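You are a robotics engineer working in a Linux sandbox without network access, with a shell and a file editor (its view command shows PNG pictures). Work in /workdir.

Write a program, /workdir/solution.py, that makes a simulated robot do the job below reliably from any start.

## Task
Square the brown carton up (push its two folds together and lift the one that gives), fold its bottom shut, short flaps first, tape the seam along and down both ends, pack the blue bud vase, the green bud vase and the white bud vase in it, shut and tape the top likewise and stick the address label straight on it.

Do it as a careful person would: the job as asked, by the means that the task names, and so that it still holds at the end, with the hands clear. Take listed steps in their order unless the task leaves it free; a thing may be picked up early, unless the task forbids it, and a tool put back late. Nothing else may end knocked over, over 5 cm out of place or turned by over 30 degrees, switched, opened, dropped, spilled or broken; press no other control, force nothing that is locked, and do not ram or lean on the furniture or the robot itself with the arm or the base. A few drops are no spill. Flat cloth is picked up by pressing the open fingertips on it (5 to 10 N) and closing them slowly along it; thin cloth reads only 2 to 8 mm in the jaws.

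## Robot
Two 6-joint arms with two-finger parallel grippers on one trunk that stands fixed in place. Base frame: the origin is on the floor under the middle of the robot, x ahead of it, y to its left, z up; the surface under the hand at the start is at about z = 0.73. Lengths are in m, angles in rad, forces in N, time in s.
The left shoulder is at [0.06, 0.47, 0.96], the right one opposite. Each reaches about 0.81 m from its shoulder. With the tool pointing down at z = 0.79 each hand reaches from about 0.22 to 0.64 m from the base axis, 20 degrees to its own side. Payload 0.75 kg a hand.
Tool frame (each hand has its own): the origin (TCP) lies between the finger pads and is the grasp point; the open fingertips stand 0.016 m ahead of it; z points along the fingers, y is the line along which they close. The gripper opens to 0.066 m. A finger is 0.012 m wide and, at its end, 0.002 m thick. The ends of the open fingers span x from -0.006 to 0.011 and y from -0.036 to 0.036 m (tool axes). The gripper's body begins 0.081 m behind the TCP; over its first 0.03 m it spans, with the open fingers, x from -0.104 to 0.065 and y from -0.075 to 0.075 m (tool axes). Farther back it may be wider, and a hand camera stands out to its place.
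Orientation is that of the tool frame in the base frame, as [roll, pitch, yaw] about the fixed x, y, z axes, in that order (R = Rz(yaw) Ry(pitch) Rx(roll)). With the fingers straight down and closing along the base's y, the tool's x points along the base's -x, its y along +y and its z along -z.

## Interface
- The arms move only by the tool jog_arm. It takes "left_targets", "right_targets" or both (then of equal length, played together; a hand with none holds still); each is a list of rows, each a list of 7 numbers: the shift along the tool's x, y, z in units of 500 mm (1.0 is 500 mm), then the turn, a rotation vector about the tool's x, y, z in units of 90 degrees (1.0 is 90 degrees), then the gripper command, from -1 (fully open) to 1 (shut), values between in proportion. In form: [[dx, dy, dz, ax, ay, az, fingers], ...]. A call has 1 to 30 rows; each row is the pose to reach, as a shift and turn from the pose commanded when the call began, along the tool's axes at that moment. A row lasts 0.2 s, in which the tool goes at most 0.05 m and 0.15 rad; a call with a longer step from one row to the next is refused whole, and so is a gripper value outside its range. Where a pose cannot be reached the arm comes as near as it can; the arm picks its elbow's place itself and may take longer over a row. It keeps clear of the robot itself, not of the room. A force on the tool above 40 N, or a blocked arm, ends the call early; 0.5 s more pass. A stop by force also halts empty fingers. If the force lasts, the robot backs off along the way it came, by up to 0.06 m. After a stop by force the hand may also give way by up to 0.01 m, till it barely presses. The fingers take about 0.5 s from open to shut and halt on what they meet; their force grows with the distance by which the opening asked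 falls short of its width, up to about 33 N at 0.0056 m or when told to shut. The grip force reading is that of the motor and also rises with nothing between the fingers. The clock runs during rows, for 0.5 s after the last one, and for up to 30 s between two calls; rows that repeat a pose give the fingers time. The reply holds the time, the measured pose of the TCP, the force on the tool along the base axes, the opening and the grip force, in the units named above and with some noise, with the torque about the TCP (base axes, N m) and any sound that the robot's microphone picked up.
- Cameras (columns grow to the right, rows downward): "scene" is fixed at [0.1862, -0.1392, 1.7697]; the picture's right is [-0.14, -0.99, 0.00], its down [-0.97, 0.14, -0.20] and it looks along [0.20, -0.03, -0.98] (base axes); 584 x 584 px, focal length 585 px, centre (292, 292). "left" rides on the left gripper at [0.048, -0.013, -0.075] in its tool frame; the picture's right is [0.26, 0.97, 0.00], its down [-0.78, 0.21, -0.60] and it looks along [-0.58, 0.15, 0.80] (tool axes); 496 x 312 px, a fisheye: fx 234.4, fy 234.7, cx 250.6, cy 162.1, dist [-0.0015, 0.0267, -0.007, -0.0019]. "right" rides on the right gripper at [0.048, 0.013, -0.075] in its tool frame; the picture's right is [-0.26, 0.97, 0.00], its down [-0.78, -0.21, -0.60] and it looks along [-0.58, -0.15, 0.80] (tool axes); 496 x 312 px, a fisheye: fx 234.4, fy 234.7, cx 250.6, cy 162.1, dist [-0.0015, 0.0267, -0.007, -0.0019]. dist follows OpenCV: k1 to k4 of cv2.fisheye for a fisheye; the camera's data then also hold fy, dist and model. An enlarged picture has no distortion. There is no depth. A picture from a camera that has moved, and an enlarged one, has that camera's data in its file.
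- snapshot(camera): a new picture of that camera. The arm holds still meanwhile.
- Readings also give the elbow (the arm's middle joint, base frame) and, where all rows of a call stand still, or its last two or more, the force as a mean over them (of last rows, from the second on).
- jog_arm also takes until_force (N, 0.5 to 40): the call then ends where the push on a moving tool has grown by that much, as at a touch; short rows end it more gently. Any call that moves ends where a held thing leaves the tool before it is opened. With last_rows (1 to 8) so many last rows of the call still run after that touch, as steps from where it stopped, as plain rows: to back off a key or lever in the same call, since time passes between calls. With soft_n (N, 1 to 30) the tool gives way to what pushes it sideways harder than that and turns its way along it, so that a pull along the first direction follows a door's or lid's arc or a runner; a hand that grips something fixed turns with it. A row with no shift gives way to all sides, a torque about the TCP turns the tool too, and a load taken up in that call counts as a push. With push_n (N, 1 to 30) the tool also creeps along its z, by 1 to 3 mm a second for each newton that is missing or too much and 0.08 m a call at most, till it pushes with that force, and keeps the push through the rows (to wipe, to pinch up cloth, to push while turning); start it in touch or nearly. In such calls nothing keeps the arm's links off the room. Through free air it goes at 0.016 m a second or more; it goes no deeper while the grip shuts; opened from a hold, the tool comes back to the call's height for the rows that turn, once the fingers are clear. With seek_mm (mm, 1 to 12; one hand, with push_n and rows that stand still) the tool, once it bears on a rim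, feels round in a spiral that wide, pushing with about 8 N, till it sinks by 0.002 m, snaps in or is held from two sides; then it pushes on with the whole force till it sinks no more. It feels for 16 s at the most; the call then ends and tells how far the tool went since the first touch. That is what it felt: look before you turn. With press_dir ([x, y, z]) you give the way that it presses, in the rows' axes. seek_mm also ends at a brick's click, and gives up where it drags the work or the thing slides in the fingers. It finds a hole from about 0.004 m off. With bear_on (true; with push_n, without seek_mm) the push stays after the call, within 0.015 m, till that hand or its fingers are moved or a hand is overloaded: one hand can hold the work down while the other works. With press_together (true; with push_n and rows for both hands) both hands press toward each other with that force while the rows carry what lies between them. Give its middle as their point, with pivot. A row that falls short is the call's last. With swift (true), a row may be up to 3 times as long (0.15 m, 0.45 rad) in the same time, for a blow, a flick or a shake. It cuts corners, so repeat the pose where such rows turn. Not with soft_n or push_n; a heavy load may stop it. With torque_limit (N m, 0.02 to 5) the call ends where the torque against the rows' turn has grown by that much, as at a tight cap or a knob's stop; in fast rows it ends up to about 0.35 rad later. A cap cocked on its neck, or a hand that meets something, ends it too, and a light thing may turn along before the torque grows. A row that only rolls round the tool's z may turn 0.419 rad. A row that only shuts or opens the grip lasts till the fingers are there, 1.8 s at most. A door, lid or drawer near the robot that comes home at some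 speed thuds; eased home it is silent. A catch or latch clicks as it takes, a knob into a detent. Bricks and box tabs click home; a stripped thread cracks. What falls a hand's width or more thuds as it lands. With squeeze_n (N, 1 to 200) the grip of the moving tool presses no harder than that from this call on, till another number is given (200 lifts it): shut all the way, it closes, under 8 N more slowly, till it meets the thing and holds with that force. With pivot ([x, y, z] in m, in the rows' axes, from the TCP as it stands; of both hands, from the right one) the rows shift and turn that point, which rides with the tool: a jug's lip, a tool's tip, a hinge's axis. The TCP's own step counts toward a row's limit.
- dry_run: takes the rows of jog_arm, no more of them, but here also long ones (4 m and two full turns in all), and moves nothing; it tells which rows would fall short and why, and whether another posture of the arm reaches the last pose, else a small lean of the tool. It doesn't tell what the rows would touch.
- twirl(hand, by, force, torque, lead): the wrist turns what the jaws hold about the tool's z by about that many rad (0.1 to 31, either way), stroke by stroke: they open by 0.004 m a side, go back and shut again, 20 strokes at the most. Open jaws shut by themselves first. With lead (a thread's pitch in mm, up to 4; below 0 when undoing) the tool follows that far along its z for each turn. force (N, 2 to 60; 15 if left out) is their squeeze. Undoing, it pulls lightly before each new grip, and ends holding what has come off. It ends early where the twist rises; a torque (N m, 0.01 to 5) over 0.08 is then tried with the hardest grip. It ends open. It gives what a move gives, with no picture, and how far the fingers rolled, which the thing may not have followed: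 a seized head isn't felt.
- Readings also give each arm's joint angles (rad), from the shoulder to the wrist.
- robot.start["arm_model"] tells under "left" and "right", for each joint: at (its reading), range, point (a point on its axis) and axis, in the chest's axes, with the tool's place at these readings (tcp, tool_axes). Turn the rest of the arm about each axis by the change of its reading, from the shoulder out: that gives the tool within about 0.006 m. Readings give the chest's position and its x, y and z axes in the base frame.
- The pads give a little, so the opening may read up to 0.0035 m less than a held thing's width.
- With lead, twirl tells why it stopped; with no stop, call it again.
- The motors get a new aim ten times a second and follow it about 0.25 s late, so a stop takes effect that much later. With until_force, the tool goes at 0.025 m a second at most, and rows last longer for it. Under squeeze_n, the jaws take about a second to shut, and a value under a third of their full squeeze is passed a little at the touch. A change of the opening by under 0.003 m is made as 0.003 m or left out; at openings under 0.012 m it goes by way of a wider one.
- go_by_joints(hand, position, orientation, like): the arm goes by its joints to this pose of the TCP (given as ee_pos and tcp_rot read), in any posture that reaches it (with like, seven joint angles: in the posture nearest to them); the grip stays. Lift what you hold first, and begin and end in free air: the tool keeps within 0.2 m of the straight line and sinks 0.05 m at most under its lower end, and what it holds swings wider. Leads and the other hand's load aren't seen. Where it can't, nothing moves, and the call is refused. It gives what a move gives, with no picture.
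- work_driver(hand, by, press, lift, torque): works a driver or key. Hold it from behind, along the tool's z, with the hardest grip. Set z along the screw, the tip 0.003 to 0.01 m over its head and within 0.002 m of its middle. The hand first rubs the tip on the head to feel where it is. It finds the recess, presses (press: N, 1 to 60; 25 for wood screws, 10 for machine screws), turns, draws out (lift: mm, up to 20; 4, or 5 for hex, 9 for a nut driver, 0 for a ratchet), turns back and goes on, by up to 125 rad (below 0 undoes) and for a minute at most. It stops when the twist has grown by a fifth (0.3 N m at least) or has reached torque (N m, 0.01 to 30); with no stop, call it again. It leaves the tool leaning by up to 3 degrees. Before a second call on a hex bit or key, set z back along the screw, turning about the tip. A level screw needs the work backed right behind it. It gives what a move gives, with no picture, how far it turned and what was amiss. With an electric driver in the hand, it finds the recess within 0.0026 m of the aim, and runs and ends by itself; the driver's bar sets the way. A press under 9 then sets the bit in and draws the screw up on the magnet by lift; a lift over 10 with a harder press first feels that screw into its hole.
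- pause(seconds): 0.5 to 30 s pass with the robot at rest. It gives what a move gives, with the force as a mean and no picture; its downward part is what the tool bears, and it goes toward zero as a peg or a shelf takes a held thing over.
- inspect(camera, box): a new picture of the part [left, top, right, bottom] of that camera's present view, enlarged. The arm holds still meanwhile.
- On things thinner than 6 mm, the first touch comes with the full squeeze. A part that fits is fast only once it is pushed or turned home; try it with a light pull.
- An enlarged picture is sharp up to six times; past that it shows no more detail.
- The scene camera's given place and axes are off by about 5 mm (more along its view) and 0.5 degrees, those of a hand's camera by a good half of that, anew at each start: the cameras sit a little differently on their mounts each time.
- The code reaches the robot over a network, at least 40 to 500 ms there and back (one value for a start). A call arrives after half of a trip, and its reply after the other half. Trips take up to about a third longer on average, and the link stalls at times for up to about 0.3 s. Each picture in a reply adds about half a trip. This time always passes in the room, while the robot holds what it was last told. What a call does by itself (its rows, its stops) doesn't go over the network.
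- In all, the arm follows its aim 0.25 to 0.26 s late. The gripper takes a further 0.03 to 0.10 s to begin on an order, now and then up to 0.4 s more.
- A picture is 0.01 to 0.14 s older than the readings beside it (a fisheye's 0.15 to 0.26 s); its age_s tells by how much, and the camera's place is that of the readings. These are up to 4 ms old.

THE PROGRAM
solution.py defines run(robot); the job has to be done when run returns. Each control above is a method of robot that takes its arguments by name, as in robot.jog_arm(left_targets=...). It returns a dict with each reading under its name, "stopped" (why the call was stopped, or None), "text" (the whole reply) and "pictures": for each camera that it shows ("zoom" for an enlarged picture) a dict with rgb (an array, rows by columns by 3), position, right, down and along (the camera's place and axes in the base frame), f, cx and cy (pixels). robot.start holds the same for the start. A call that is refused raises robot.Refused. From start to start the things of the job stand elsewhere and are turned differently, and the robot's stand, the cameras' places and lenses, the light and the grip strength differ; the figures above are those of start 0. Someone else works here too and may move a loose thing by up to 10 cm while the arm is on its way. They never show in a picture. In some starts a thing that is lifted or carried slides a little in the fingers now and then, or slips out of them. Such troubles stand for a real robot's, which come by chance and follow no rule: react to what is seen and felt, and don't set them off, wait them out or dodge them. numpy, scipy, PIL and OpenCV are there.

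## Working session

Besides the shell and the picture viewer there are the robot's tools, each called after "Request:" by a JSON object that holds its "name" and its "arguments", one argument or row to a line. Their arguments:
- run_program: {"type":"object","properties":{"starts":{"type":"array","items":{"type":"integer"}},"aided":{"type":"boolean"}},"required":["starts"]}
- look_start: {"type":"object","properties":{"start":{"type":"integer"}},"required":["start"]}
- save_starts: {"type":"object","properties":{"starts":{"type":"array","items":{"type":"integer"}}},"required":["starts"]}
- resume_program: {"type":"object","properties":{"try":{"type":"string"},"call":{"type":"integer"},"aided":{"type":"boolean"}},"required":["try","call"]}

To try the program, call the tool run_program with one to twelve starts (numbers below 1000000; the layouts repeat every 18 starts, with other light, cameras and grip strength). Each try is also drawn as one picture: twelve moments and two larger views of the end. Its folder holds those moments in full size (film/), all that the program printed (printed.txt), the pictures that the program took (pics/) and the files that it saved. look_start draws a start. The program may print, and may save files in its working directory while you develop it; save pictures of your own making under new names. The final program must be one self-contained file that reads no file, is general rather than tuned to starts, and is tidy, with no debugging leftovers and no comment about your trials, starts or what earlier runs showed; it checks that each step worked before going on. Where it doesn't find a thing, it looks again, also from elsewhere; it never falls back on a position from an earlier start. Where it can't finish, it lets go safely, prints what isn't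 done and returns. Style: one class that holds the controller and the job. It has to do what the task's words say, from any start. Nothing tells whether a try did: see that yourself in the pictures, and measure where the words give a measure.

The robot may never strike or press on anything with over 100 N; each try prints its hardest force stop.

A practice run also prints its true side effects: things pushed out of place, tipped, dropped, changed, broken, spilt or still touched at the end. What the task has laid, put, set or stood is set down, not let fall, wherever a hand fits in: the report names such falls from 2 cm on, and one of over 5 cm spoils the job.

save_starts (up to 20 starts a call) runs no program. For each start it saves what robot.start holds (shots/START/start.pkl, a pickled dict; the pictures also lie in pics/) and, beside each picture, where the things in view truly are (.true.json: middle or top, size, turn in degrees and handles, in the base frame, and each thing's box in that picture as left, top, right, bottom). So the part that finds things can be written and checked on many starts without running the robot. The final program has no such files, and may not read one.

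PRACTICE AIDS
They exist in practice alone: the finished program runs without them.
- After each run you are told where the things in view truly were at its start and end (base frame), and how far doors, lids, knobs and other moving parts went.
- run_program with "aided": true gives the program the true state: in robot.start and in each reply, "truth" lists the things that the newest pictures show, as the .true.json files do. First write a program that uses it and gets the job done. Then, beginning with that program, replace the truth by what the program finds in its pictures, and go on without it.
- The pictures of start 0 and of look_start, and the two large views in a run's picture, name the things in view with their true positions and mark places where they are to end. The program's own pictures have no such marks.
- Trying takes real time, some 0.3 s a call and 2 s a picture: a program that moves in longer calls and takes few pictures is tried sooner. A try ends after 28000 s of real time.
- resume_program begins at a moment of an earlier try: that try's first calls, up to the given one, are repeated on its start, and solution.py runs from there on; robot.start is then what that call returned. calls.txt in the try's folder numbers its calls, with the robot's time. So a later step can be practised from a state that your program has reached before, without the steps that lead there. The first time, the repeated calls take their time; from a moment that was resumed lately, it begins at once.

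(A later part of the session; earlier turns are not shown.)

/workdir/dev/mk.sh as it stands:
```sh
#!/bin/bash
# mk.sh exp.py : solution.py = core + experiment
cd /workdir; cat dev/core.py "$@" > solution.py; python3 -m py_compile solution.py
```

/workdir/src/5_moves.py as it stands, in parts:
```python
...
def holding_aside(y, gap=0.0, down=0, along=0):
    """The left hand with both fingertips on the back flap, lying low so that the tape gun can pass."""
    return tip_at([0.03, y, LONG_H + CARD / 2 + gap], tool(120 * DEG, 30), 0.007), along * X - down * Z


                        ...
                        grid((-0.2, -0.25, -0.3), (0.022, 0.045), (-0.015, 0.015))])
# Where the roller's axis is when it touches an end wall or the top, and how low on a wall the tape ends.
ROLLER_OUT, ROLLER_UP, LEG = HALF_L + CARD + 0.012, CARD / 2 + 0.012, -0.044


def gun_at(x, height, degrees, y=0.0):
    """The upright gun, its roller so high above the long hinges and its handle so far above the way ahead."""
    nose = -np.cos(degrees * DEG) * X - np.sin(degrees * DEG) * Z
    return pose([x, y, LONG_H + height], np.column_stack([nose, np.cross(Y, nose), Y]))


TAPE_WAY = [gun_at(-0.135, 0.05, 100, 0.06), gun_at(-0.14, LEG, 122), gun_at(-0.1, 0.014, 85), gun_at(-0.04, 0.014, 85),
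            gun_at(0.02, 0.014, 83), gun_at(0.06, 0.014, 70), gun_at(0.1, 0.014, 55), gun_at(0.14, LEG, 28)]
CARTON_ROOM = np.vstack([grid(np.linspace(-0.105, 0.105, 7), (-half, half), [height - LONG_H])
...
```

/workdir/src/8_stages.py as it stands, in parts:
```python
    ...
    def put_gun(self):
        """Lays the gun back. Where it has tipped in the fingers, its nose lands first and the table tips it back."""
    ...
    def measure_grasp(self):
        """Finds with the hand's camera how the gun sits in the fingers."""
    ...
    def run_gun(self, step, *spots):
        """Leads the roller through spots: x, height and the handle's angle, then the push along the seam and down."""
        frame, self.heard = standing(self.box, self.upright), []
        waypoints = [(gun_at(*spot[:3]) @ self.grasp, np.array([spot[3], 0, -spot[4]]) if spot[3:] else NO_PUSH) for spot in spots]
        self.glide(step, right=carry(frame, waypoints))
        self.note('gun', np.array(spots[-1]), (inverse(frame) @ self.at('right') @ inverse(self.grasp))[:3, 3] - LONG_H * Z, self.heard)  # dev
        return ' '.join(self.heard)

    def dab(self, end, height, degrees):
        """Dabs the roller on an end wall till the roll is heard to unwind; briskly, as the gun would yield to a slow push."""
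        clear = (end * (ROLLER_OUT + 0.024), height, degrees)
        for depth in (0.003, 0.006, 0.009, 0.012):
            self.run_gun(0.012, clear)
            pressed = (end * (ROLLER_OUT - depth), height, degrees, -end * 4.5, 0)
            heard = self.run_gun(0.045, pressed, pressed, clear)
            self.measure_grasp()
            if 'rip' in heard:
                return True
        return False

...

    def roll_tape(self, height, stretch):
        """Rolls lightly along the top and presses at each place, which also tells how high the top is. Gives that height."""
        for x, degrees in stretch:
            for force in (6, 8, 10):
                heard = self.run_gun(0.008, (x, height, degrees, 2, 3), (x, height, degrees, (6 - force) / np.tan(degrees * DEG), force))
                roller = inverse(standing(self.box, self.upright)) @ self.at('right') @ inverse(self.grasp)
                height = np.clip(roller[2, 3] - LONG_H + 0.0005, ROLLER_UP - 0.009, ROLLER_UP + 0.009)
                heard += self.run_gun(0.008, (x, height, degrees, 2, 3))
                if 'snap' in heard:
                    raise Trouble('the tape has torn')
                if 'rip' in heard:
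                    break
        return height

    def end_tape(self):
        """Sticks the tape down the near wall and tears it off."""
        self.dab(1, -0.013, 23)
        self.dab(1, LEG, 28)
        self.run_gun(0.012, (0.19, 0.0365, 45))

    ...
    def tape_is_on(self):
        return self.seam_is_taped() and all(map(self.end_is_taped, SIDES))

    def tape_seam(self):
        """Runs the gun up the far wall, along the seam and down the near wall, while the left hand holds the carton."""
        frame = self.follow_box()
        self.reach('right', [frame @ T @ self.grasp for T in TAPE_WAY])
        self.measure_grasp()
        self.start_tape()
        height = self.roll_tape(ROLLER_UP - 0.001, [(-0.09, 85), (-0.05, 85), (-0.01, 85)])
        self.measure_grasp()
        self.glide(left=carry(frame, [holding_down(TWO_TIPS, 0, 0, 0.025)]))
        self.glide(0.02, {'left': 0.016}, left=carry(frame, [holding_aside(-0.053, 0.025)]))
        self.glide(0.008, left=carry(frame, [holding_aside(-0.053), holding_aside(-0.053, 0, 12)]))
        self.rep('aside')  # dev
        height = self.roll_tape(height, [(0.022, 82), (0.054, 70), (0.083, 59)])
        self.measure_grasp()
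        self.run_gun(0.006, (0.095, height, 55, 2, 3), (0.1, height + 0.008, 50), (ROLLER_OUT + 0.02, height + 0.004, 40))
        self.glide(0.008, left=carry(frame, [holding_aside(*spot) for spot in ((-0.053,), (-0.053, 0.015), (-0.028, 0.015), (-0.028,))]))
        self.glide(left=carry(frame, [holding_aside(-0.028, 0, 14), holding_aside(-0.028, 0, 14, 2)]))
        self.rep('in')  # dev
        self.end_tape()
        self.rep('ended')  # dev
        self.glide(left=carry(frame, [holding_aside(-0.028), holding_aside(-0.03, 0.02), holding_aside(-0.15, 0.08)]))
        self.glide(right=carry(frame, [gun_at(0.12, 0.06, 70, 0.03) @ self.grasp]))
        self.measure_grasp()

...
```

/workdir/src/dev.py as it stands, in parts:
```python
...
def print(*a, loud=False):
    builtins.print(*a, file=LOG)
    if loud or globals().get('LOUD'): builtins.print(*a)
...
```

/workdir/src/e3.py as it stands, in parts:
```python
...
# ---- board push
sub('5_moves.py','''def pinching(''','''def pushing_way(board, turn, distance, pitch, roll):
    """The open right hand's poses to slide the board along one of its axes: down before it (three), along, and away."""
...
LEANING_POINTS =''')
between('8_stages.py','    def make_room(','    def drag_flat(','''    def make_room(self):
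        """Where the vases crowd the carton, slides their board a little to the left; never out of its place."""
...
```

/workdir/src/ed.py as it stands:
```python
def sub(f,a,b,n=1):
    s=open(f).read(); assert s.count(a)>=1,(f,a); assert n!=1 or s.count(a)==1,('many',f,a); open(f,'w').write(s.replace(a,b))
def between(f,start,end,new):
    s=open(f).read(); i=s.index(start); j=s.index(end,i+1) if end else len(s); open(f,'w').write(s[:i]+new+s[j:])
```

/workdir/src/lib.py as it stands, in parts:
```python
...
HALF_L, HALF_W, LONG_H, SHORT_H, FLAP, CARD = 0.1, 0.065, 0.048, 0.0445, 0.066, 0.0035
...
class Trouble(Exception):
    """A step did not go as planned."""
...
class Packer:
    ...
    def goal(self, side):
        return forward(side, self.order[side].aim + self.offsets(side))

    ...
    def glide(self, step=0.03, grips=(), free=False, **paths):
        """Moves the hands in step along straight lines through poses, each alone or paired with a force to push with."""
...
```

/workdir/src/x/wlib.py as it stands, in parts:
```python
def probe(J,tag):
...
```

```bash
cd /workdir/src; cat 7_find.py dev.py main.py mk.sh; cat x/wlib.py x/w8.py
```

```text
    # ------------------------------------------------------------ finding things

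    def find_flat(self, guess=(0.42, -0.22, -np.pi / 2), reach=0.28):
        """Place of the flat carton, and the scene view that shows it."""
        self.scene = self.snapshot('scene')
        place, score = seek(self.true(self.scene), 'brown', flat_shape, guess, reach, np.arange(-90, 90, 4) * DEG, 0.006)
        view = self.zoom([*place[:2], TABLE], 0.24)
        place, share, _ = refine(self.true(view), 'brown', flat_shape, place, [0.02, 0.02, 0.1])
        if score < 0.2 or share < 0.4:
            raise Trouble('the flat carton was not found')
        return place, view

    def measure_flat(self, count):
        """Finds the flat carton and calibrates the arms and cameras on it."""
        self.park()
        place, view = self.find_flat()
        for _ in range(3):
            views, first = [view], place
            for side in SIDES:
                views += self.tour(side, [*place[:2], TABLE], 0.34, count)
                self.park(side)
            place, view = self.find_flat(first, 0.14)
            if norm(place[:2] - first[:2]) < 0.003 and abs(place[2] - first[2]) < DEG:
                break
        else:
            raise Trouble('the flat carton does not keep still')
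        for _ in range(2):
            traced = [(view, len(self.places), trace_flat(*self.true(view), place)) for view in views]
            sightings = self.sightings + [sighting for sighting in traced if sighting[2] is not None]
            self.errors, places = calibrate(sightings, self.places + [place], self.errors)
            place = places[-1]
        self.sightings, self.places = sightings, places
        if min(sum(view['camera'] == side for view, _, _ in sightings) for side in SIDES) < 3:
            raise Trouble('the hands did not see enough of the flat carton')
        self.note_tube([*place, FLAT_SKEW])

    def search(self, what, side, centre, distance, fit):
        """Looks at a region with the scene camera and with a hand from one place after another, till the fit succeeds."""
        views = [self.zoom(centre, 0.25)]
        for view in self.tour(side, centre, distance, 5, (60, 72, 85)):
            views.append(view)
            found = fit(self.true(*views))
            if found is not None:
                return found
        raise Trouble(what + ' was not found')

    def ground(self, points):
        """Height of what a vase would stand on at these points."""
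        over_board = block_distance(board_blocks(self.board)[0], points * [1, 1, 0] + BOARD_TOP * Z) < 0.001
        return np.where(over_board, BOARD_TOP, TABLE)

    def note_vase(self, colour, foot):
        self.vases[colour], self.blocks[colour] = foot, vase_blocks(foot)

    def find_vases(self, colours):
        """Finds the board and the vases that are still to be packed."""
        def fit(views):
            board, score = seek(views, 'wood', board_shape, [0.38, 0.08, 0], 0.22, np.arange(0, 180, 5) * DEG)
            self.board, share, _ = refine(views, 'wood', board_shape, board, [0.02, 0.02, 0.1])
            feet = [seek_vase(views, colour, np.array([*board[:2], BOARD_TOP]), 0.2, self.ground) for colour in colours]
            return feet if score > 0.2 and share > 0.4 and all(foot is not None for foot in feet) else None

        guess = (0.38, 0.08) if self.board is None else self.board[:2]
        for colour, foot in zip(colours, self.search('a vase', 'left', [*guess, BOARD_TOP], 0.32, fit)):
            self.note_vase(colour, foot)
        self.blocks['board'] = board_blocks(self.board)

    def find_label(self):
        def fit(views):
            feeder, _ = seek(views, 'navy', feeder_shape, [0.55, 0.05, 0], 0.25, np.arange(-45, 45, 6) * DEG, 0.005)
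            label, score = seek(views, 'paper', label_shape, feeder * [1, 1, 0], 0.045, np.arange(-60, 61, 4) * DEG, 0.003)
            label, share, _ = refine(views, 'paper', label_shape, label, [0.02, 0.02, 0.1], (0.006, 0.003))
            return label if score > 0.18 and share > 0.4 else None

        guess = (0.53, 0.06) if self.label is None else self.label[:2]
        self.label = self.search('the label', 'left', [*guess, LABEL_Z], 0.28, fit)
        self.blocks['feeder'] = feeder_blocks(self.label)

    def find_gun(self):
        def fit(views):
            gun, score = seek(views, 'red', gun_shape, [0.56, -0.62, 0], 0.22, np.arange(-60, 61, 4) * DEG)
            gun, share, hits = refine(views, 'red', gun_shape, gun, [0.02, 0.02, 0.1])
            return gun if score > 0.2 and share > 0.4 and hits > 40 else None

        self.gun = self.search('the tape gun', 'right', [0.42, -0.58, GUN_Z], 0.36, fit)
        self.blocks['gun'] = gun_blocks(self.gun)

    def keep_watch(self):
        """Looks whether someone has moved the things that stand about, and finds those anew that look different."""
        self.park()
        before, self.watched = self.watched, self.snapshot('scene')
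        finders = [(list(self.vases), partial(self.find_vases, list(self.vases))), (['feeder'], self.find_label), (['gun'], self.find_gun)]
        self.note('watch', [round(float(changed(*self.true(before or self.watched, self.watched), self.blocks[name])), 2) for names, _ in finders for name in names if name in self.blocks])  # dev
        for names, find in finders if before else ():
            if any(changed(*self.true(before, self.watched), self.blocks[name]) > 0.4 for name in names if name in self.blocks):
                with suppress(Trouble):
                    find()
                self.park()
        if self.site is not None and min(work_margins(self.site, self.obstacles(['carton']), self.edge)) < 0:
            self.site = plan_work(self.obstacles(['carton']), self.edge)[0]

    def note_carton(self, solids, place):
        self.blocks['carton'] = carton_blocks(solids, level(*place[:2], TABLE, place[2]))

    def note_tube(self, tube):
        self.tube, self.stands = np.array(tube), False
        self.note_carton(tube_shape(self.tube, self.upright), self.tube)

    def find_tube(self):
        """Measures the opened carton as it lies, from the scene camera and the right hand. Tells how well it fits."""
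        guess, shape = self.tube, partial(tube_shape, shut=self.upright)
        self.park('left')
        views = [*self.tour('right', [*guess[:2], 0.79], 0.36, 2, (35, 50))]
        self.park('right')
        views.append(self.zoom([*guess[:2], 0.8], 0.3))
        fits = []
        for skew in np.array([90] if self.upright else [90, 65, 40, 20, 5]) * DEG:
            start, _ = seek(self.true(views[-1]), 'brown', shape, skewed(guess, skew), 0.12, np.arange(-40, 41, 4) * DEG, 0.005)
            fits.append(refine(self.true(*views), 'brown', shape, start, [0.02, 0.02, 0.1, 0.3], (0.02, 0.012, 0.006, 0.003)))
            if fits[-1][1] > 0.7:
                break
        tube, share, _ = max(fits, key=lambda fit: fit[1])
        self.note('tube', tube[:2], tube[2:] / DEG, share)  # dev
        if share < 0.4:
            raise Trouble('the lying carton was not found')
        self.note_tube(tube)
        return share

    def measure_tube(self):
        """Measures the lying carton, however far it has been opened."""
        if self.lifted:
            self.find_tube()
            self.lifted = self.tube[3] > 5 * DEG
        if not self.lifted:
            self.measure_flat(3)

    def lies_still(self):
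        view = self.true(self.zoom([*self.tube[:2], TABLE], 0.26))
        now, share, _ = refine(view, 'brown', lambda p: tube_shape([*p, self.tube[3]], self.upright), self.tube[:3],
                               [0.02, 0.02, 0.1], (0.02, 0.01, 0.004))
        leniency = 1 + 2 * np.sin(self.tube[3])
        self.note('lies', (now - self.tube[:3]) * [1000, 1000, 1 / DEG], share)  # dev
        return share > 0.45 and np.all(np.abs(now - self.tube[:3]) < leniency * np.array([0.004, 0.004, 2 * DEG]))

    def note_box(self, place, short, long):
        """Notes where the carton is expected to stand, square, with its short and long flaps at these angles."""
        self.box, self.stands = np.array([*place[:3], np.pi / 2, *np.array([short, long, short, long]) * DEG]), True
        self.note_carton(box_shape(self.box, self.upright), self.box)

    def fit_box(self, views, guess, reaches=(0.015, 0.008, 0.004, 0.003)):
        spread = [0.02, 0.02, 0.1, 0.05] + [0.15] * 4
        return refine(views, 'brown', partial(box_shape, upright=self.upright), guess, spread, reaches)[:2]

    def find_box(self):
        """Measures the standing carton, whose flaps may not be as expected, with all cameras. Tells how well it fits."""
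        def sought(flaps, degrees):
            shape, turns = partial(box_shape, upright=self.upright), np.arange(-degrees, degrees + 1, 4) * DEG
            return seek(self.true(views[0]), 'brown', shape, [*self.box[:3], np.pi / 2, *flaps], 0.14, turns)[0]

        self.park()
        views = [self.zoom(standing(self.box, self.upright)[:3, 3] + 0.03 * Z, 0.27)]
        guess = sought(self.box[4:], 40)
        self.note_carton(box_shape(guess, self.upright), guess)
        for side in SIDES:
            views += self.tour(side, standing(guess, self.upright)[:3, 3], 0.36, 1, (40, 50, 60))
            self.park(side)
        fits = [self.fit_box(self.true(*views), guess)]
        for flaps in FLAP_STATES if fits[0][1] < 0.65 or self.retrying else ():
            fits.append(self.fit_box(self.true(*views), sought(np.tile(flaps, 2) * DEG, 88)))
        box, share = max(fits, key=lambda fit: fit[1] + 0.03 * (fit is fits[0]))
        self.note('box', box[:2], box[2:] / DEG, [round(fit[1], 2) for fit in fits[1:]], share)  # dev
        if share < 0.5:
            raise Trouble('the standing carton was not found')
        box[4:] = np.roll(box[4:], 2 * (abs(wrap(box[2] - self.site[2])) > np.pi / 2))
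        box[2] = self.site[2] + wrap(2 * (box[2] - self.site[2])) / 2
        self.box = box
        self.note_carton(box_shape(box, self.upright), box)
        return share

    def find_carton(self, shut):
        """Finds out whether the carton lies or stands and, once its bottom is shut, which way up."""
        lying_fit = standing_fit = 0
        self.upright, self.tube = shut, laid(self.site) if shut else self.tube
        with suppress(Trouble):
            lying_fit = self.find_tube()
        self.upright = False
        self.note_box(self.site, 90 * shut, 90 * shut)
        with suppress(Trouble):
            standing_fit = self.find_box()
        if not lying_fit and not standing_fit:
            raise Trouble('the carton was not found')
        if lying_fit > standing_fit:
            self.upright = shut
            self.note_tube(self.tube)
        elif shut and not self.seam_is_taped():
            self.upright = True
            self.note_box(self.box, 0, 0)

    def follow_box(self, angles=None):
        """Checks with the scene camera that the carton has shifted little, and gives its frame as it stands now."""
        self.box[4:] = self.box[4:] if angles is None else np.array(angles) * DEG
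        view = self.true(self.zoom(standing(self.box, self.upright)[:3, 3], 0.22))
        now, share = self.fit_box(view, self.box, (0.015, 0.008, 0.004))
        self.note('still', (now - self.box)[:2] * 1000, (now - self.box)[2:] / DEG, share)  # dev
        if share < 0.45 or norm(now[:2] - self.box[:2]) > 0.018 or abs(now[2] - self.box[2]) > 8 * DEG:
            raise Trouble('the carton has been moved')
        self.box[:3] = now[:3]
        return standing(self.box, self.upright)



# ================================================================ development only
import pickle, time, traceback, builtins
LOG = open('log.txt', 'w', buffering=1)
def print(*a, loud=False):
    builtins.print(*a, file=LOG)
    if loud or globals().get('LOUD'): builtins.print(*a)
np.set_printoptions(precision=3, suppress=True, linewidth=200)


def true_box(things):
    A, B = [], []
    side = {'left': (-0.10175, 0, 0.0445), 'right': (0.10175, 0, 0.0445), 'front': (0, 0.06675, 0.048), 'back': (0, -0.06675, 0.048)}
    for t in things:
        w = t['name'].split()
        if w[:2] != ['brown', 'carton'] or w[-1] == 'inside': continue
        x, y, h = side['front' if len(w) == 2 else w[2]]
        if w[-1] == 'flap': A.append([x, y, h if w[3] == 'top' else -h]); B.append(t['pivot'])
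        else: A.append([x, y, 0]); B.append(t['centre'])
    if len(A) < 3: return None
    A, B = np.array(A), np.array(B); R = Rotation.align_vectors(B - B.mean(0), A - A.mean(0))[0].as_matrix()
    return pose(B.mean(0) - R @ A.mean(0), R)


def true_gun(things, guess):
    g = [t for t in things if t['name'] == 'red tape gun']
    if not g: return None
    g = g[0]
    def T(v): return pose(guess[:3, 3] + v[:3], Rotation.from_rotvec(v[3:]).as_matrix() @ guess[:3, :3])
    def f(v):
        G = T(v); x = G[:3, 0]
        r = [G[:3] @ [-0.1415, 0.051, 0, 1] - g['centre'], G[:3] @ [-0.2345, 0.0335, 0, 1] - g['handles'][0], [0.1 * (np.arccos(G[2, 2]) - g['tilt'] * DEG)], 0.002 * v[3:], [0.1 * (x[1] * np.cos(g['yaw'] * DEG) - x[0] * np.sin(g['yaw'] * DEG))]]
        r.append([0.5 * (np.abs(G[2, :3]) @ [0.307, 0.125, 0.058] - g['foot_top_z'][1] + g['foot_top_z'][0])])
        return np.concatenate(r)
    return T(min((least_squares(f, np.r_[0, 0, 0, guess[:3, 1] * a]) for a in (0.01, 0.3, -0.3)), key=lambda r: r.cost).x)


class Spy:
    """Passes calls on to the robot and keeps the last reply, the truth and the time."""
    def __init__(self, robot):
        self.inner, self.start, self.Refused = robot, robot.start, robot.Refused
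        self.things, self.known, self.time, self.calls, self.last = [], {}, 0, 0, robot.start
    def __getattr__(self, name):
        def call(**k):
            try: r = getattr(self.inner, name)(**k)
            except self.Refused as e:
                print('   refused', name, str(e)[:120]); raise
            self.calls += 1; self.time = r.get('time', self.time)
            if 'left_ee_pos' in r: self.last = r
            if r.get('truth'):
                self.things = r['truth']
                for t in r['truth']: self.known[t['name']] = t
            extra = [l[:150] for l in r['text'].split('\n') if l and ('reach' in l or not l.startswith(('left', 'right', 'time', 'chest', 'stops so far', 'heard: rip')))]
            if extra and name in ('jog_arm', 'go_by_joints'): print('   >>', self.calls, extra)
            return r
        return call


class Dev(Packer):
    def __init__(self, robot, state=None):
        self.shots = []; self.tag = ''; self.log = []
        super().__init__(Spy(robot))
        if state:
            d = pickle.load(open('/workdir/runs/' + state + '.pkl', 'rb')); self.robot.calls = d.pop('calls'); self.robot.known = d.pop('known')
            d['order'] = {s: Order(*o) for s, o in d['order'].items()}
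            d['load'] = {s: Load(*o) for s, o in d['load'].items()}
            self.__dict__.update(d); self.stands = d.get('stands', self.box is not None)
            if self.leads['left'][1, 1] > 0.011: self.leads = {side: np.zeros((2, 6)) for side in SIDES}
            if 'STOOD' in globals(): self.__dict__.update(STOOD)
    def developed(self, picture, camera):
        v = super().developed(picture, camera)
        self.shots.append(dict({k: x for k, x in v.items() if k != 'maps'}, call=self.robot.calls, truth=self.robot.things, tag=self.tag, errors=self.errors.copy(), white=np.median(self.whites[camera], axis=0) if self.whites[camera] else np.ones(3), qs=dict(self.q)))
        return v
    def play(self, orders, *a, **k):
        super().play(orders, *a, **k); self.jot(orders, 'jog')
    def send_by_joints(self, side, order):
        r = super().send_by_joints(side, order); self.jot([side], 'joints'); return r
    def jot(self, sides, how):
        r = self.robot.last
        self.log += [(s, how, self.q[s].copy(), tuple(self.order[s]), np.r_[r[s + '_force'], r[s + '_wrist_torque']], self.tag, self.load[s].mass) for s in sides]
    def mark(self, name):
        self.wait(0.5)
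        d = {k: v for k, v in self.__dict__.items() if k not in ('robot', 'shots', 'sightings', 'log') and not callable(v)}
        d['order'] = {s: tuple(o) for s, o in self.order.items()}; d['load'] = {s: tuple(o) for s, o in self.load.items()}; d['calls'] = self.robot.calls; d['known'] = self.robot.known
        d['sightings'] = [({k: x for k, x in v.items() if k not in ('maps', 'rgb')}, k, e) for v, k, e in self.sightings]
        pickle.dump(d, open(name + '.pkl', 'wb')); print('MARK', name, 'call', self.robot.calls, 't', self.robot.time)
    def note(self, *what): print('  ', *what)
    def attempt(self, name, step):
        self.tag = name; self.count = getattr(self, 'count', -1) + 1; self.mark('m%d' % self.count); print('STEP', self.count, name)
        try: return super().attempt(name, step)
        finally:
            self.see('after'); self.vrep()
            if self.box is not None and 'label' in name: self.lab('label')
    def recover(self):
        print('TROUBLE', self.count, 'call', self.robot.calls, traceback.format_exc().strip().split('\n')[-1][-90:], loud=True); print(traceback.format_exc()[-900:]); self.rep(); self.see('trouble', half=0.4)
        print('  things', [(t['name'], t['centre'], t.get('tilt')) for t in self.robot.things if 'carton' not in t['name']])
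        try: return super().recover()
        except Exception: print('IN RECOVER', traceback.format_exc()[-500:]); raise
    def save(self):
        pickle.dump(dict(shots=self.shots, errors=self.errors, known=self.robot.known, log=self.log), open('shots.pkl', 'wb'))
    def flaps(self):
        return ' '.join(''.join(w[0] for w in t['name'].split()[2:]) + '=%.1f' % t['now'] for t in sorted(self.robot.things, key=lambda t: t['name']) if 'now' in t)
    def grasp_from_truth(self):
        G0 = self.at('right') @ inverse(self.grasp); G = true_gun(self.robot.things, G0); B = true_box(self.robot.things)
        if G is None or B is None: return print('   gun unseen')
        G = shifted(G, standing(self.box, self.upright)[:3, 3] - B[:3, 3]) if not hasattr(self, 'gauge') else shifted(G, self.gauge)
        D = inverse(G0) @ G
        print('    gun slip', np.round(rotation_vector(D[:3, :3]) / DEG, 1), np.round(D[:3, 3] * 1000), 'roller', apply(inverse(standing(self.box, self.upright)), G[:3, 3]) - LONG_H * Z, self.opening['right'], len(self.heard), self.heard[-1:])
        return G
    def lab(self, tag):
        self.zoom(standing(self.box, True)[:3, 3] + 0.05 * Z, 0.12); B = true_box(self.robot.things)
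        for t in self.robot.things:
            if t['name'] == 'address label' and B is not None:
                B = B @ pose(0 * Z, spin(2, np.pi * (B[:3, 0] @ toward(self.box[2]) < 0)))
                print('   ', tag, np.round(1000 * (apply(inverse(B), t['centre']) - (LONG_H + CARD / 2) * Z), 1), 'yaw %.1f' % ((t['yaw'] - bearing(B[:3, 0]) / DEG) % 180 - 90), t['tilt'], t['foot_top_z'], 'box', B[:2, 3], round(bearing(B[:3, 0]) / DEG, 1))
    def vrep(self):
        B = true_box(self.robot.things)
        if B is not None and self.box is not None:
            if B[2, 2] < 0: return
            B = B @ pose(0 * Z, spin(2, np.pi * (B[:3, 0] @ toward(self.box[2]) < 0)))
            print('    vases', *[(np.round(1000 * (apply(inverse(B), t['centre']) + (LONG_H - CARD / 2 - 0.035) * Z)).astype(int).tolist(), t['tilt']) for t in self.robot.things if t['name'] == 'bud vase'])
    def legs(self, views, frame, side):
        for view in views:
            v = self.true(view)[0]; d = np.arange(0.004, 0.06, 0.002); spots = grid([-SIGN[side] * (HALF_L + CARD)], [0], LONG_H - d)
            middle, *sides = (np.log(colours_at(v, apply(frame, spots + y * Y))) for y in (0.012, -0.04, 0.04))
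            print('    leg', side, ''.join('#' if c > 0.1 else '.' for c in np.minimum(*(norm(middle - s) for s in sides))), '(4mm + 2mm each)')
            yield view
    def rep(self, tag=''):
        r = self.robot.last
        print(' ', tag, *[f"{s[0]} {tip_of(self.at(s))} e{np.round((self.at(s) - self.goal(s))[:3, 3] * 1000).astype(int)} F{np.round(r[s + '_force']).astype(int)}" for s in SIDES])
    def see(self, tag='', at=(0.39, -0.2, 0.82), half=0.22):
        self.tag = tag; self.zoom(np.array(at), half); B = true_box(self.robot.things)
        print(f' [{self.robot.time:.0f}] {tag}:', self.flaps(), '' if B is None else f'box {B[:3, 3]} yaw {bearing(B[:3, 0]) / DEG:.1f} z {B[:3, 2].round(2)}')
        return B


def run(robot):
    job = Dev(robot, globals().get('STATE'))
    t0 = time.time()
    try: experiment(job)
    except Exception: print(traceback.format_exc()[-600:], loud=True)
    finally: job.save(); print('end', job.robot.time, 'calls', job.robot.calls, 'real %.0f' % (time.time() - t0), 'step', getattr(job, 'count', None), loud=True)


def run(robot):
    Packer(robot).work()
#!/bin/bash
# mk.sh [dev file]: builds solution.py (final when no argument)
cd /workdir/src; cat [0-9]_*.py > lib.py
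if [ -n "$1" ]; then cat lib.py dev.py "$1" > ../solution.py; else cat lib.py main.py | grep -v '# dev$' > ../solution.py; fi
python3 -m py_compile ../solution.py
def probe(J,tag):
    J.zoom(standing(J.box,J.upright)[:3,3]+0.08*Z,0.3)
    B=true_box(J.robot.things); F=standing(J.box,J.upright)
    G0=J.at('right')@inverse(J.grasp); G=true_gun(J.robot.things,G0)
    Bs=B@pose(0*Z,spin(0,np.pi*(B[2,2]<0))); Bs=Bs@pose(0*Z,spin(2,np.pi*(Bs[:3,0]@F[:3,0]<0)))
    D=inverse(F)@Bs; r=J.robot.last
    print(' ',tag,'box',np.round(D[:3,3]*1000,1),np.round(rotation_vector(D[:3,:3])/DEG,1),'roller',np.round((apply(inverse(Bs),G[:3,3])-LONG_H*Z)*1000,1),'slip',np.round(rotation_vector((inverse(G0)@G)[:3,:3])/DEG,1),'op %.4f %.0f'%(J.opening['right'],r['right_grasp_force']),
      'L',np.round(apply(inverse(F),tip_of(J.at('left')))*1000)[:2],J.heard)
def probe(J,tag):
    J.zoom(standing(J.box,J.upright)[:3,3]+0.08*Z,0.3)
    B=true_box(J.robot.things); F=standing(J.box,J.upright)
    G0=J.at('right')@inverse(J.grasp); G=true_gun(J.robot.things,G0)
    Bs=B@pose(0*Z,spin(0,np.pi*(B[2,2]<0))); Bs=Bs@pose(0*Z,spin(2,np.pi*(Bs[:3,0]@F[:3,0]<0)))
    D=inverse(F)@Bs; r=J.robot.last
    print(' ',tag,'box',np.round(D[:3,3]*1000,1),np.round(rotation_vector(D[:3,:3])/DEG,1),'roller',np.round((apply(inverse(Bs),G[:3,3])-LONG_H*Z)*1000,1),'slip',np.round(rotation_vector((inverse(G0)@G)[:3,:3])/DEG,1),'op %.4f %.0f'%(J.opening['right'],r['right_grasp_force']),
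      'L',np.round(apply(inverse(F),tip_of(J.at('left')))*1000)[:2],J.heard)
STATE='105_start4007/wall'
def experiment(J):
    J.fingers('right',0,18)
    run=J.run_gun
    def rg(step,*spots):
        if step<0.04: return run(step,*spots)
        h=run(step,*spots); probe(J,'dab %s'%(np.round(spots[0][:3],3),)); return h
    J.run_gun=rg
    J.reach=lambda *a,**k: None
    J.tape_seam(); del J.reach; J.put_gun(); print(J.tape_is_on())
```

```bash
cd /workdir/src; cat ed.py; cat > /tmp/e1.py <<'EOF'
from ed import *
between('8_stages.py', "    def dab(self, end, height, degrees):", "    def roll_tape(", '''    def dab(self, end, degrees, heights):
        """Dabs the roller on an end wall, harder at each of the heights, till the roll is heard to unwind.

        It does so briskly, as the gun would yield in the fingers to a slow push."""
        for k, height in enumerate(heights):
            clear = (end * (ROLLER_OUT + 0.024), height, degrees)
            self.run_gun(0.012, clear)
            pressed = (end * (ROLLER_OUT - min(0.004 + 0.003 * k, 0.014)), height, degrees, -end * 4.5, 0)
            heard = self.run_gun(0.045, pressed, pressed, clear)
            self.measure_grasp()
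            if 'rip' in heard:
                return True
        return False

    def start_tape(self):
        """Sticks the tape's end on the far wall and takes the roller up over the edge."""
        clear = -ROLLER_OUT - 0.024
        self.run_gun(0.02, (clear, 0, 115))
        self.glide(left=(self.goal('left'), -23 * Z))
        if not self.dab(-1, 120, LEG_ENDS):
            raise Trouble('the tape did not stick to the wall')
        self.dab(-1, 124, LEG_TOPS)
        self.glide(left=(self.goal('left'), -18 * Z))
        self.run_gun(0.008, (clear + 0.008, ROLLER_UP + 0.013, 110), (-0.09, ROLLER_UP + 0.011, 88), (-0.09, ROLLER_UP + 0.003, 85))

''')
sub('8_stages.py', "        self.dab(1, -0.013, 23)\n        self.dab(1, LEG, 28)\n", "        self.dab(1, 23, LEG_TOPS)\n        self.dab(1, 28, LEG_ENDS)\n")
sub('8_stages.py', "[holding_aside(-0.028, 0, 14), holding_aside(-0.028, 0, 14, 2)]", "[holding_aside(-0.028, 0, 17), holding_aside(-0.028, 0, 17, 2)]")
sub('5_moves.py', """# Where the roller's axis is when it touches an end wall or the top, and how low on a wall the tape ends.
ROLLER_OUT, ROLLER_UP, LEG = HALF_L + CARD + 0.012, CARD / 2 + 0.012, -0.044
""", """# Where the roller's axis is when it touches an end wall or the top.
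ROLLER_OUT, ROLLER_UP = HALF_L + CARD + 0.012, CARD / 2 + 0.012
# The heights at which to try sticking the tape on an end wall: for its end, and just under the edge.
LEG_ENDS, LEG_TOPS = (-0.042, -0.04, -0.034, -0.03, -0.027, -0.024), (-0.012, -0.012, -0.015, -0.009, -0.012)
""")
sub('5_moves.py', "gun_at(-0.14, LEG, 122)", "gun_at(-0.14, LEG_ENDS[0], 122)")
sub('5_moves.py', "gun_at(0.14, LEG, 28)", "gun_at(0.14, LEG_ENDS[0], 28)")
EOF
python3 /tmp/e1.py; grep -n "LEG" [0-9]_*.py | grep -v LEG_; cat x/wlib.py - > x/w11.py <<'EOF'
STATE='105_start4007/wall'
def experiment(J):
    run=J.run_gun
    def rg(step,*spots):
        if step<0.04: return run(step,*spots)
        h=run(step,*spots); probe(J,'dab %s'%(np.round(spots[0][:3],3),)); return h
    J.run_gun=rg
    J.reach=lambda *a,**k: None
    J.tape_seam(); del J.reach; J.put_gun(); print(J.tape_is_on())
EOF
./mk.sh x/w11.py
```

```text
def sub(f,a,b,n=1):
    s=open(f).read(); assert s.count(a)>=1,(f,a); assert n!=1 or s.count(a)==1,('many',f,a); open(f,'w').write(s.replace(a,b))
def between(f,start,end,new):
    s=open(f).read(); i=s.index(start); j=s.index(end,i+1) if end else len(s); open(f,'w').write(s[:i]+new+s[j:])
5_moves.py:272:ROLLER_OUT, ROLLER_UP, LEG = HALF_L + CARD + 0.012, CARD / 2 + 0.012, -0.044
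5_moves.py:281:TAPE_WAY = [gun_at(-0.135, 0.05, 100, 0.06), gun_at(-0.14, LEG, 122), gun_at(-0.1, 0.014, 85), gun_at(-0.04, 0.014, 85),
5_moves.py:282:            gun_at(0.02, 0.014, 83), gun_at(0.06, 0.014, 70), gun_at(0.1, 0.014, 55), gun_at(0.14, LEG, 28)]
8_stages.py:300:        if not self.dab(-1, LEG, 120):
8_stages.py:322:        self.dab(1, LEG, 28)Traceback (most recent call last):
  File "/tmp/e1.py", line 1, in <module>
    from ed import *
ModuleNotFoundError: No module named 'ed'
```

Request:
{"name": "resume_program", "arguments": {
  "try": "105_start4007",
  "call": 389,
  "aided": true
}}

```text
start 4007: the program ran to its end; ended at 612 s after 24 calls; force stops 0; side effects: parcel back bottom is still touched; parcel front bottom is still touched; parcel gun is still touched; picture: runs/115_start4007/film.png
truly, at the start (base frame, m): brown carton middle [0.388, -0.334, 0.732], turned -63.0 degrees; bud vase middle [0.373, 0.011, 0.777], turned -93.0 degrees; brown carton inside top [0.351, -0.353, 0.798], turned -63.0 degrees; bud vase middle [0.371, 0.107, 0.777], turned -93.0 degrees; bud vase middle [0.29, 0.058, 0.777], turned -93.0 degrees; address label middle [0.477, -0.059, 0.805], turned -80.0 degrees; brown carton left bottom flap middle [0.303, -0.338, 0.738], turned to 0.0 degrees (shut 90.0, open 0.0); brown carton front bottom flap middle [0.316, -0.371, 0.732], turned to 0.0 degrees (shut 90.0, open 0.0); brown carton left wall middle [0.372, -0.302, 0.738], turned to 2.0 degrees (shut 90.0, open 0.0); brown carton back bottom flap middle [0.376, -0.486, 0.74], turned to 0.0 degrees (shut 90.0, open 0.0); brown carton back wall middle [0.448, -0.449, 0.74], turned to 178.0 degrees (shut 90.0, open 0.0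); vase board middle [0.333, 0.061, 0.736], turned 87.0 degrees; brown carton left top flap middle [0.441, -0.267, 0.738], turned to 0.0 degrees (shut 90.0, open 0.0); brown carton front top flap middle [0.46, -0.296, 0.732], turned to 0.0 degrees (shut 90.0, open 0.0); brown carton back top flap middle [0.52, -0.412, 0.74], turned to 0.0 degrees (shut 90.0, open 0.0); label feeder middle [0.508, -0.054, 0.767], turned -80.0 degrees
truly, at the end (base frame, m): brown carton middle [0.344, -0.252, 0.844], turned -37.0 degrees; bud vase middle [0.376, 0.052, 0.777], turned -93.0 degrees; brown carton inside top [0.384, -0.199, 0.886], turned -37.0 degrees; bud vase middle [0.374, 0.149, 0.777], turned -93.0 degrees; bud vase middle [0.293, 0.1, 0.777], turned -93.0 degrees; address label middle [0.477, -0.059, 0.805], turned -80.0 degrees; brown carton left bottom flap middle [0.329, -0.159, 0.888], turned to 90.6 degrees (shut 90.0, open 0.0); brown carton back bottom flap middle [0.406, -0.173, 0.892], turned to 90.4 degrees (shut 90.0, open 0.0); brown carton front bottom flap middle [0.363, -0.226, 0.892], turned to 90.3 degrees (shut 90.0, open 0.0); red tape gun middle [0.594, -0.355, 0.942], turned 142.0 degrees; brown carton left wall middle [0.303, -0.139, 0.844], turned to 88.6 degrees (shut 90.0, open 0.0); brown carton back wall middle [0.426, -0.147, 0.844], turned to 91.4 degrees (shut 90.0, open 0.0); brown carton right bottom flap middle [0.44, -0.24, 0.887], turned to 91.1 degrees (shut 90.0, open 0.0); brown carton left top flap middle [0.308, -0.143, 0.767], turned to 11.2 degrees (shut 90.0, open 0.0); brown carton right wall middle [0.466, -0.26, 0.844], turned to 88.6 degrees (shut 90.0, open 0.0); brown carton front top flap middle [0.344, -0.252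, 0.763], turned to 1.2 degrees (shut 90.0, open 0.0)
truly, parts that move: brown carton left bottom flap turns from 90 (shut) to 0 (open) degrees: 0 at the start, 0 to 90.6 on the way, 90.6 at the end; brown carton front bottom flap turns from 90 (shut) to 0 (open) degrees: 0 at the start, 0 to 90.3 on the way, 90.3 at the end; brown carton left wall turns from 90 (shut) to 0 (open) degrees: 2 at the start, 2 to 88.7 on the way, 88.6 at the end; brown carton back bottom flap turns from 90 (shut) to 0 (open) degrees: 0 at the start, 0 to 90.4 on the way, 90.4 at the end; brown carton back wall turns from 90 (shut) to 0 (open) degrees: 178 at the start, 91.3 to 178 on the way, 91.4 at the end; brown carton left top flap turns from 90 (shut) to 0 (open) degrees: 0 at the start, 0 to 11.3 on the way, 11.2 at the end; brown carton front top flap turns from 90 (shut) to 0 (open) degrees: 0 at the start, 0 to 1.3 on the way, 1.2 at the end; brown carton back top flap turns from 90 (shut) to 0 (open) degrees: 0 at the start, 0 to 0 on the way, 0 at the end
Traceback (most recent call last):
  File "solution.py", line 2450, in run
    try: experiment(job)
         ~~~~~~~~~~^^^^^
  File "solution.py", line 2470, in experiment
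    J.tape_seam(); del J.reach; J.put_gun(); print(J.tape_is_on())
    ~~~~~~~~~~~^^
  File "solution.py", line 1918, in tape_seam
    self.start_tape()
    ~~~~~~~~~~~~~~~^^
  File "solution.py", line 1864, in start_tape
    raise Trouble('the tape did not stick to the wall')
<run_path>.Trouble: the tape did not stick to the wall

end 612.0 calls 413 real 23 step 5
```

```bash
cd /workdir/src; PYTHONPATH=. python3 /tmp/e1.py && grep -n "LEG" [0-9]_*.py | grep -v LEG_; ./mk.sh x/w11.py; grep -c LEG_ENDS ../solution.py
```

```text
5
```

Request:
{"name": "resume_program", "arguments": {
  "try": "105_start4007",
  "call": 389,
  "aided": true
}}

```text
start 4007: the program ran to its end; ended at 720 s after 97 calls; force stops 0; side effects: none; picture: runs/116_start4007/film.png
truly, at the start (base frame, m): brown carton middle [0.388, -0.334, 0.732], turned -63.0 degrees; bud vase middle [0.373, 0.011, 0.777], turned -93.0 degrees; brown carton inside top [0.351, -0.353, 0.798], turned -63.0 degrees; bud vase middle [0.371, 0.107, 0.777], turned -93.0 degrees; bud vase middle [0.29, 0.058, 0.777], turned -93.0 degrees; address label middle [0.477, -0.059, 0.805], turned -80.0 degrees; brown carton left bottom flap middle [0.303, -0.338, 0.738], turned to 0.0 degrees (shut 90.0, open 0.0); brown carton front bottom flap middle [0.316, -0.371, 0.732], turned to 0.0 degrees (shut 90.0, open 0.0); brown carton left wall middle [0.372, -0.302, 0.738], turned to 2.0 degrees (shut 90.0, open 0.0); brown carton back bottom flap middle [0.376, -0.486, 0.74], turned to 0.0 degrees (shut 90.0, open 0.0); brown carton back wall middle [0.448, -0.449, 0.74], turned to 178.0 degrees (shut 90.0, open 0.0); vase board middle [0.333, 0.061, 0.736], turned 87.0 degrees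; brown carton left top flap middle [0.441, -0.267, 0.738], turned to 0.0 degrees (shut 90.0, open 0.0); brown carton front top flap middle [0.46, -0.296, 0.732], turned to 0.0 degrees (shut 90.0, open 0.0); brown carton back top flap middle [0.52, -0.412, 0.74], turned to 0.0 degrees (shut 90.0, open 0.0); label feeder middle [0.508, -0.054, 0.767], turned -80.0 degrees
truly, at the end (base frame, m): brown carton middle [0.347, -0.256, 0.844], turned -37.0 degrees; bud vase middle [0.376, 0.052, 0.777], turned -93.0 degrees; brown carton inside top [0.387, -0.203, 0.886], turned -37.0 degrees; bud vase middle [0.374, 0.149, 0.777], turned -93.0 degrees; bud vase middle [0.293, 0.1, 0.777], turned -93.0 degrees; address label middle [0.477, -0.059, 0.805], turned -80.0 degrees; brown carton left bottom flap middle [0.333, -0.163, 0.888], turned to 90.6 degrees (shut 90.0, open 0.0); brown carton front bottom flap middle [0.367, -0.23, 0.892], turned to 90.3 degrees (shut 90.0, open 0.0); brown carton left wall middle [0.307, -0.143, 0.844], turned to 88.6 degrees (shut 90.0, open 0.0); brown carton back bottom flap middle [0.41, -0.177, 0.892], turned to 90.4 degrees (shut 90.0, open 0.0); brown carton left top flap middle [0.312, -0.147, 0.767], turned to 11.2 degrees (shut 90.0, open 0.0); brown carton right bottom flap middle [0.444, -0.244, 0.887], turned to 91.1 degrees (shut 90.0, open 0.0); brown carton front top flap middle [0.348, -0.256, 0.763], turned to 1.4 degrees (shut 90.0, open 0.0); brown carton back wall middle [0.43, -0.151, 0.844], turned to 91.4 degrees (shut 90.0, open 0.0); brown carton right wall middle [0.47, -0.264, 0.844], turned to 88.6 degrees (shut 90.0, open 0.0); vase board middle [0.336, 0.103, 0.736], turned 87.0 degrees
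truly, parts that move: brown carton left bottom flap turns from 90 (shut) to 0 (open) degrees: 0 at the start, 0 to 90.7 on the way, 90.6 at the end; brown carton front bottom flap turns from 90 (shut) to 0 (open) degrees: 0 at the start, 0 to 90.4 on the way, 90.3 at the end; brown carton left wall turns from 90 (shut) to 0 (open) degrees: 2 at the start, 2 to 88.7 on the way, 88.6 at the end; brown carton back bottom flap turns from 90 (shut) to 0 (open) degrees: 0 at the start, 0 to 90.4 on the way, 90.4 at the end; brown carton back wall turns from 90 (shut) to 0 (open) degrees: 178 at the start, 91.3 to 178 on the way, 91.4 at the end; brown carton left top flap turns from 90 (shut) to 0 (open) degrees: 0 at the start, 0 to 11.3 on the way, 11.2 at the end; brown carton front top flap turns from 90 (shut) to 0 (open) degrees: 0 at the start, 0 to 1.4 on the way, 1.4 at the end; brown carton back top flap turns from 90 (shut) to 0 (open) degrees: 0 at the start, -7.5 to 0 on the way, -6.6 at the end
end 720.0 calls 486 real 81 step 5
```

```bash
cd /workdir; grep -E "dab|slip|True|False|leg|>>|Trouble| in | ended" runs/116_start4007/log.txt | cut -c1-220; grep -E "^   gun" runs/116_start4007/log.txt | tail -22 | cut -c1-140
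```

```text
   slip [-1.439  0.579 -0.947] [ 0.108  1.29  -0.224] 0.9512195121951219
  dab [ -0.112  -0.042 120.   ] box [-0.4 -2.7 -0.1] [ 0.1 -0.1  0.3] roller [-143.5   -5.3  -43.1] slip [0.6 1.5 0.7] op 0.0221 21 L [44.  4.] []
   slip [ 0.485  0.289 -0.549] [ 0.164  0.543 -0.988] 0.8333333333333334
  dab [ -0.108  -0.04  120.   ] box [-0.1 -2.5 -0.1] [ 0.  -0.1  0.2] roller [-139.2   -6.9  -38.1] slip [ 1.   1.7 -0.6] op 0.0218 21 L [45.  5.] ['heard: rip']
   slip [ 0.718 -0.194 -0.588] [-0.082 -0.813  0.385] 0.8536585365853658
  dab [ -0.112  -0.012 124.   ] box [-0.1 -2.7 -0.1] [-0.  -0.1  0.4] roller [-141.5   -6.1  -13.3] slip [0.3 1.4 0.8] op 0.0221 21 L [45.  5.] ['heard: rip']
   slip [0.819 0.295 1.227] [ 0.285  0.383 -0.865] 0.8604651162790697
   slip [-0.619 -0.529 -0.687] [-0.347 -0.628  1.551] 0.8536585365853658
   slip [ 0.247 -0.15   0.29 ] [ 0.055 -0.474 -0.368] 1.0
  in l [ 0.374 -0.167  0.898] e[-5 -1  0] F[ 12 -16  23] r [ 0.202 -0.034  1.051] e[0 1 2] F[  2 -10  -6]
  dab [ 0.112 -0.012 23.   ] box [-0.3 -2.  -0.2] [0.1 0.1 0.6] roller [145.4  -4.1 -13.1] slip [ 0.   1.3 -1.9] op 0.0221 21 L [ 33. -22.] ['heard: rip']
   slip [ 0.595 -1.206 -0.891] [-0.44  -2.145  1.859] 0.9743589743589743
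  dab [ 0.112 -0.042 28.   ] box [-0.3 -2.  -0.2] [0.1 0.1 0.6] roller [146.3   4.4 -43.7] slip [-0.8 -1.3 -2.5] op 0.0227 21 L [ 34. -22.] []
   slip [ 0.266 -0.806  1.006] [-0.445 -0.058  2.231] 1.0
  dab [ 0.108 -0.04  28.   ] box [-0.4 -1.9 -0.2] [0.2 0.1 0.5] roller [148.    6.7 -41.6] slip [-1.9 -1.2 -2.5] op 0.0234 21 L [ 34. -22.] []
   slip [-0.092 -0.516  0.038] [-0.505 -1.004  2.228] 0.9736842105263158
  dab [ 0.106 -0.034 28.   ] box [-0.4 -1.9 -0.2] [0.2 0.1 0.5] roller [149.1  16.4 -38.6] slip [ 3.7 -5.9 -2.1] op 0.0237 21 L [ 34. -22.] []
   slip [-0.29   1.19  -0.359] [0.469 3.668 3.033] 0.8666666666666667
  dab [ 0.103 -0.03  28.   ] box [-1.1 -1.7 -0.2] [0.1 0.1 0.6] roller [145.1   8.8 -29.8] slip [ 1.2 -3.2 -0.9] op 0.0237 21 L [ 34. -22.] ['heard: rip']
   slip [ 0.546  0.592 -1.635] [ 0.255 -0.092  1.403] 0.9615384615384616
   >> 459 ['heard: snap']
  ended l [ 0.372 -0.167  0.899] e[-8 -1  1] F[ 3 -4 22] r [ 0.171 -0.008  1.082] e[ 1 -1  4] F[  0   0 -12]
   slip [ 0.388 -0.163  1.745] [-0.178  2.084  0.11 ] 0.9230769230769231
    leg left ##################.#.....#.. (4mm + 2mm each)
    leg right ############################ (4mm + 2mm each)
True
   gun [-0.05   0.012 85.     0.     6.   ] [-0.049  0.     0.011] ['heard: rip']
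   gun [-0.05   0.012 85.     2.     3.   ] [-0.047  0.001  0.011] []
   gun [-0.01   0.012 85.     0.     6.   ] [-0.008  0.     0.011] ['heard: rip']
   gun [-0.01   0.012 85.     2.     3.   ] [-0.007  0.001  0.011] []
   gun [ 0.022  0.012 82.     0.     6.   ] [ 0.023 -0.     0.012] ['heard: rip']
   gun [ 0.022  0.013 82.     2.     3.   ] [0.026 0.001 0.013] []
   gun [ 0.054  0.013 70.     0.     6.   ] [ 0.054 -0.     0.012] ['heard: rip']
   gun [ 0.054  0.013 70.     2.     3.   ] [ 0.053 -0.     0.012] []
   gun [ 0.083  0.013 59.     0.     6.   ] [0.08  0.    0.012] ['heard: rip']
   gun [ 0.083  0.013 59.     2.     3.   ] [ 0.081 -0.     0.012] []
   gun [ 0.136  0.017 40.   ] [ 0.135 -0.001  0.018] []
   gun [ 0.14  -0.012 23.   ] [ 0.138 -0.    -0.009] []
   gun [ 0.14  -0.012 23.   ] [ 0.137 -0.001 -0.007] ['heard: rip']
   gun [ 0.14  -0.042 28.   ] [ 0.138 -0.002 -0.039] []
   gun [ 0.14  -0.042 28.   ] [ 0.137 -0.    -0.036] []
   gun [ 0.14 -0.04 28.  ] [ 0.138  0.    -0.035] []
   gun [ 0.14 -0.04 28.  ] [ 0.138  0.001 -0.034] []
   gun [ 0.14  -0.034 28.   ] [ 0.139  0.    -0.03 ] []
   gun [ 0.14  -0.034 28.   ] [ 0.137 -0.001 -0.031] []
   gun [ 0.14 -0.03 28.  ] [ 0.139  0.001 -0.028] []
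   gun [ 0.14 -0.03 28.  ] [ 0.138 -0.001 -0.026] ['heard: rip']
   gun [ 0.19   0.036 45.   ] [ 0.187 -0.002  0.041] ['heard: snap']
```

```bash
cd /workdir/src; export PYTHONPATH=/workdir/src; cat > /tmp/e2.py <<'EOF'
from ed import *
sub('8_stages.py', "        self.dab(1, 23, LEG_TOPS)\n        self.dab(1, 28, LEG_ENDS)\n", "        self.dab(1, 23, LEG_TOPS)\n        self.dab(1, 25, LEG_ENDS[3:] * 2)\n        self.dab(1, 28, LEG_ENDS[:2] * 2)\n")
EOF
python3 /tmp/e2.py; ./mk.sh x/w11.py
```

```text
(no output)
```

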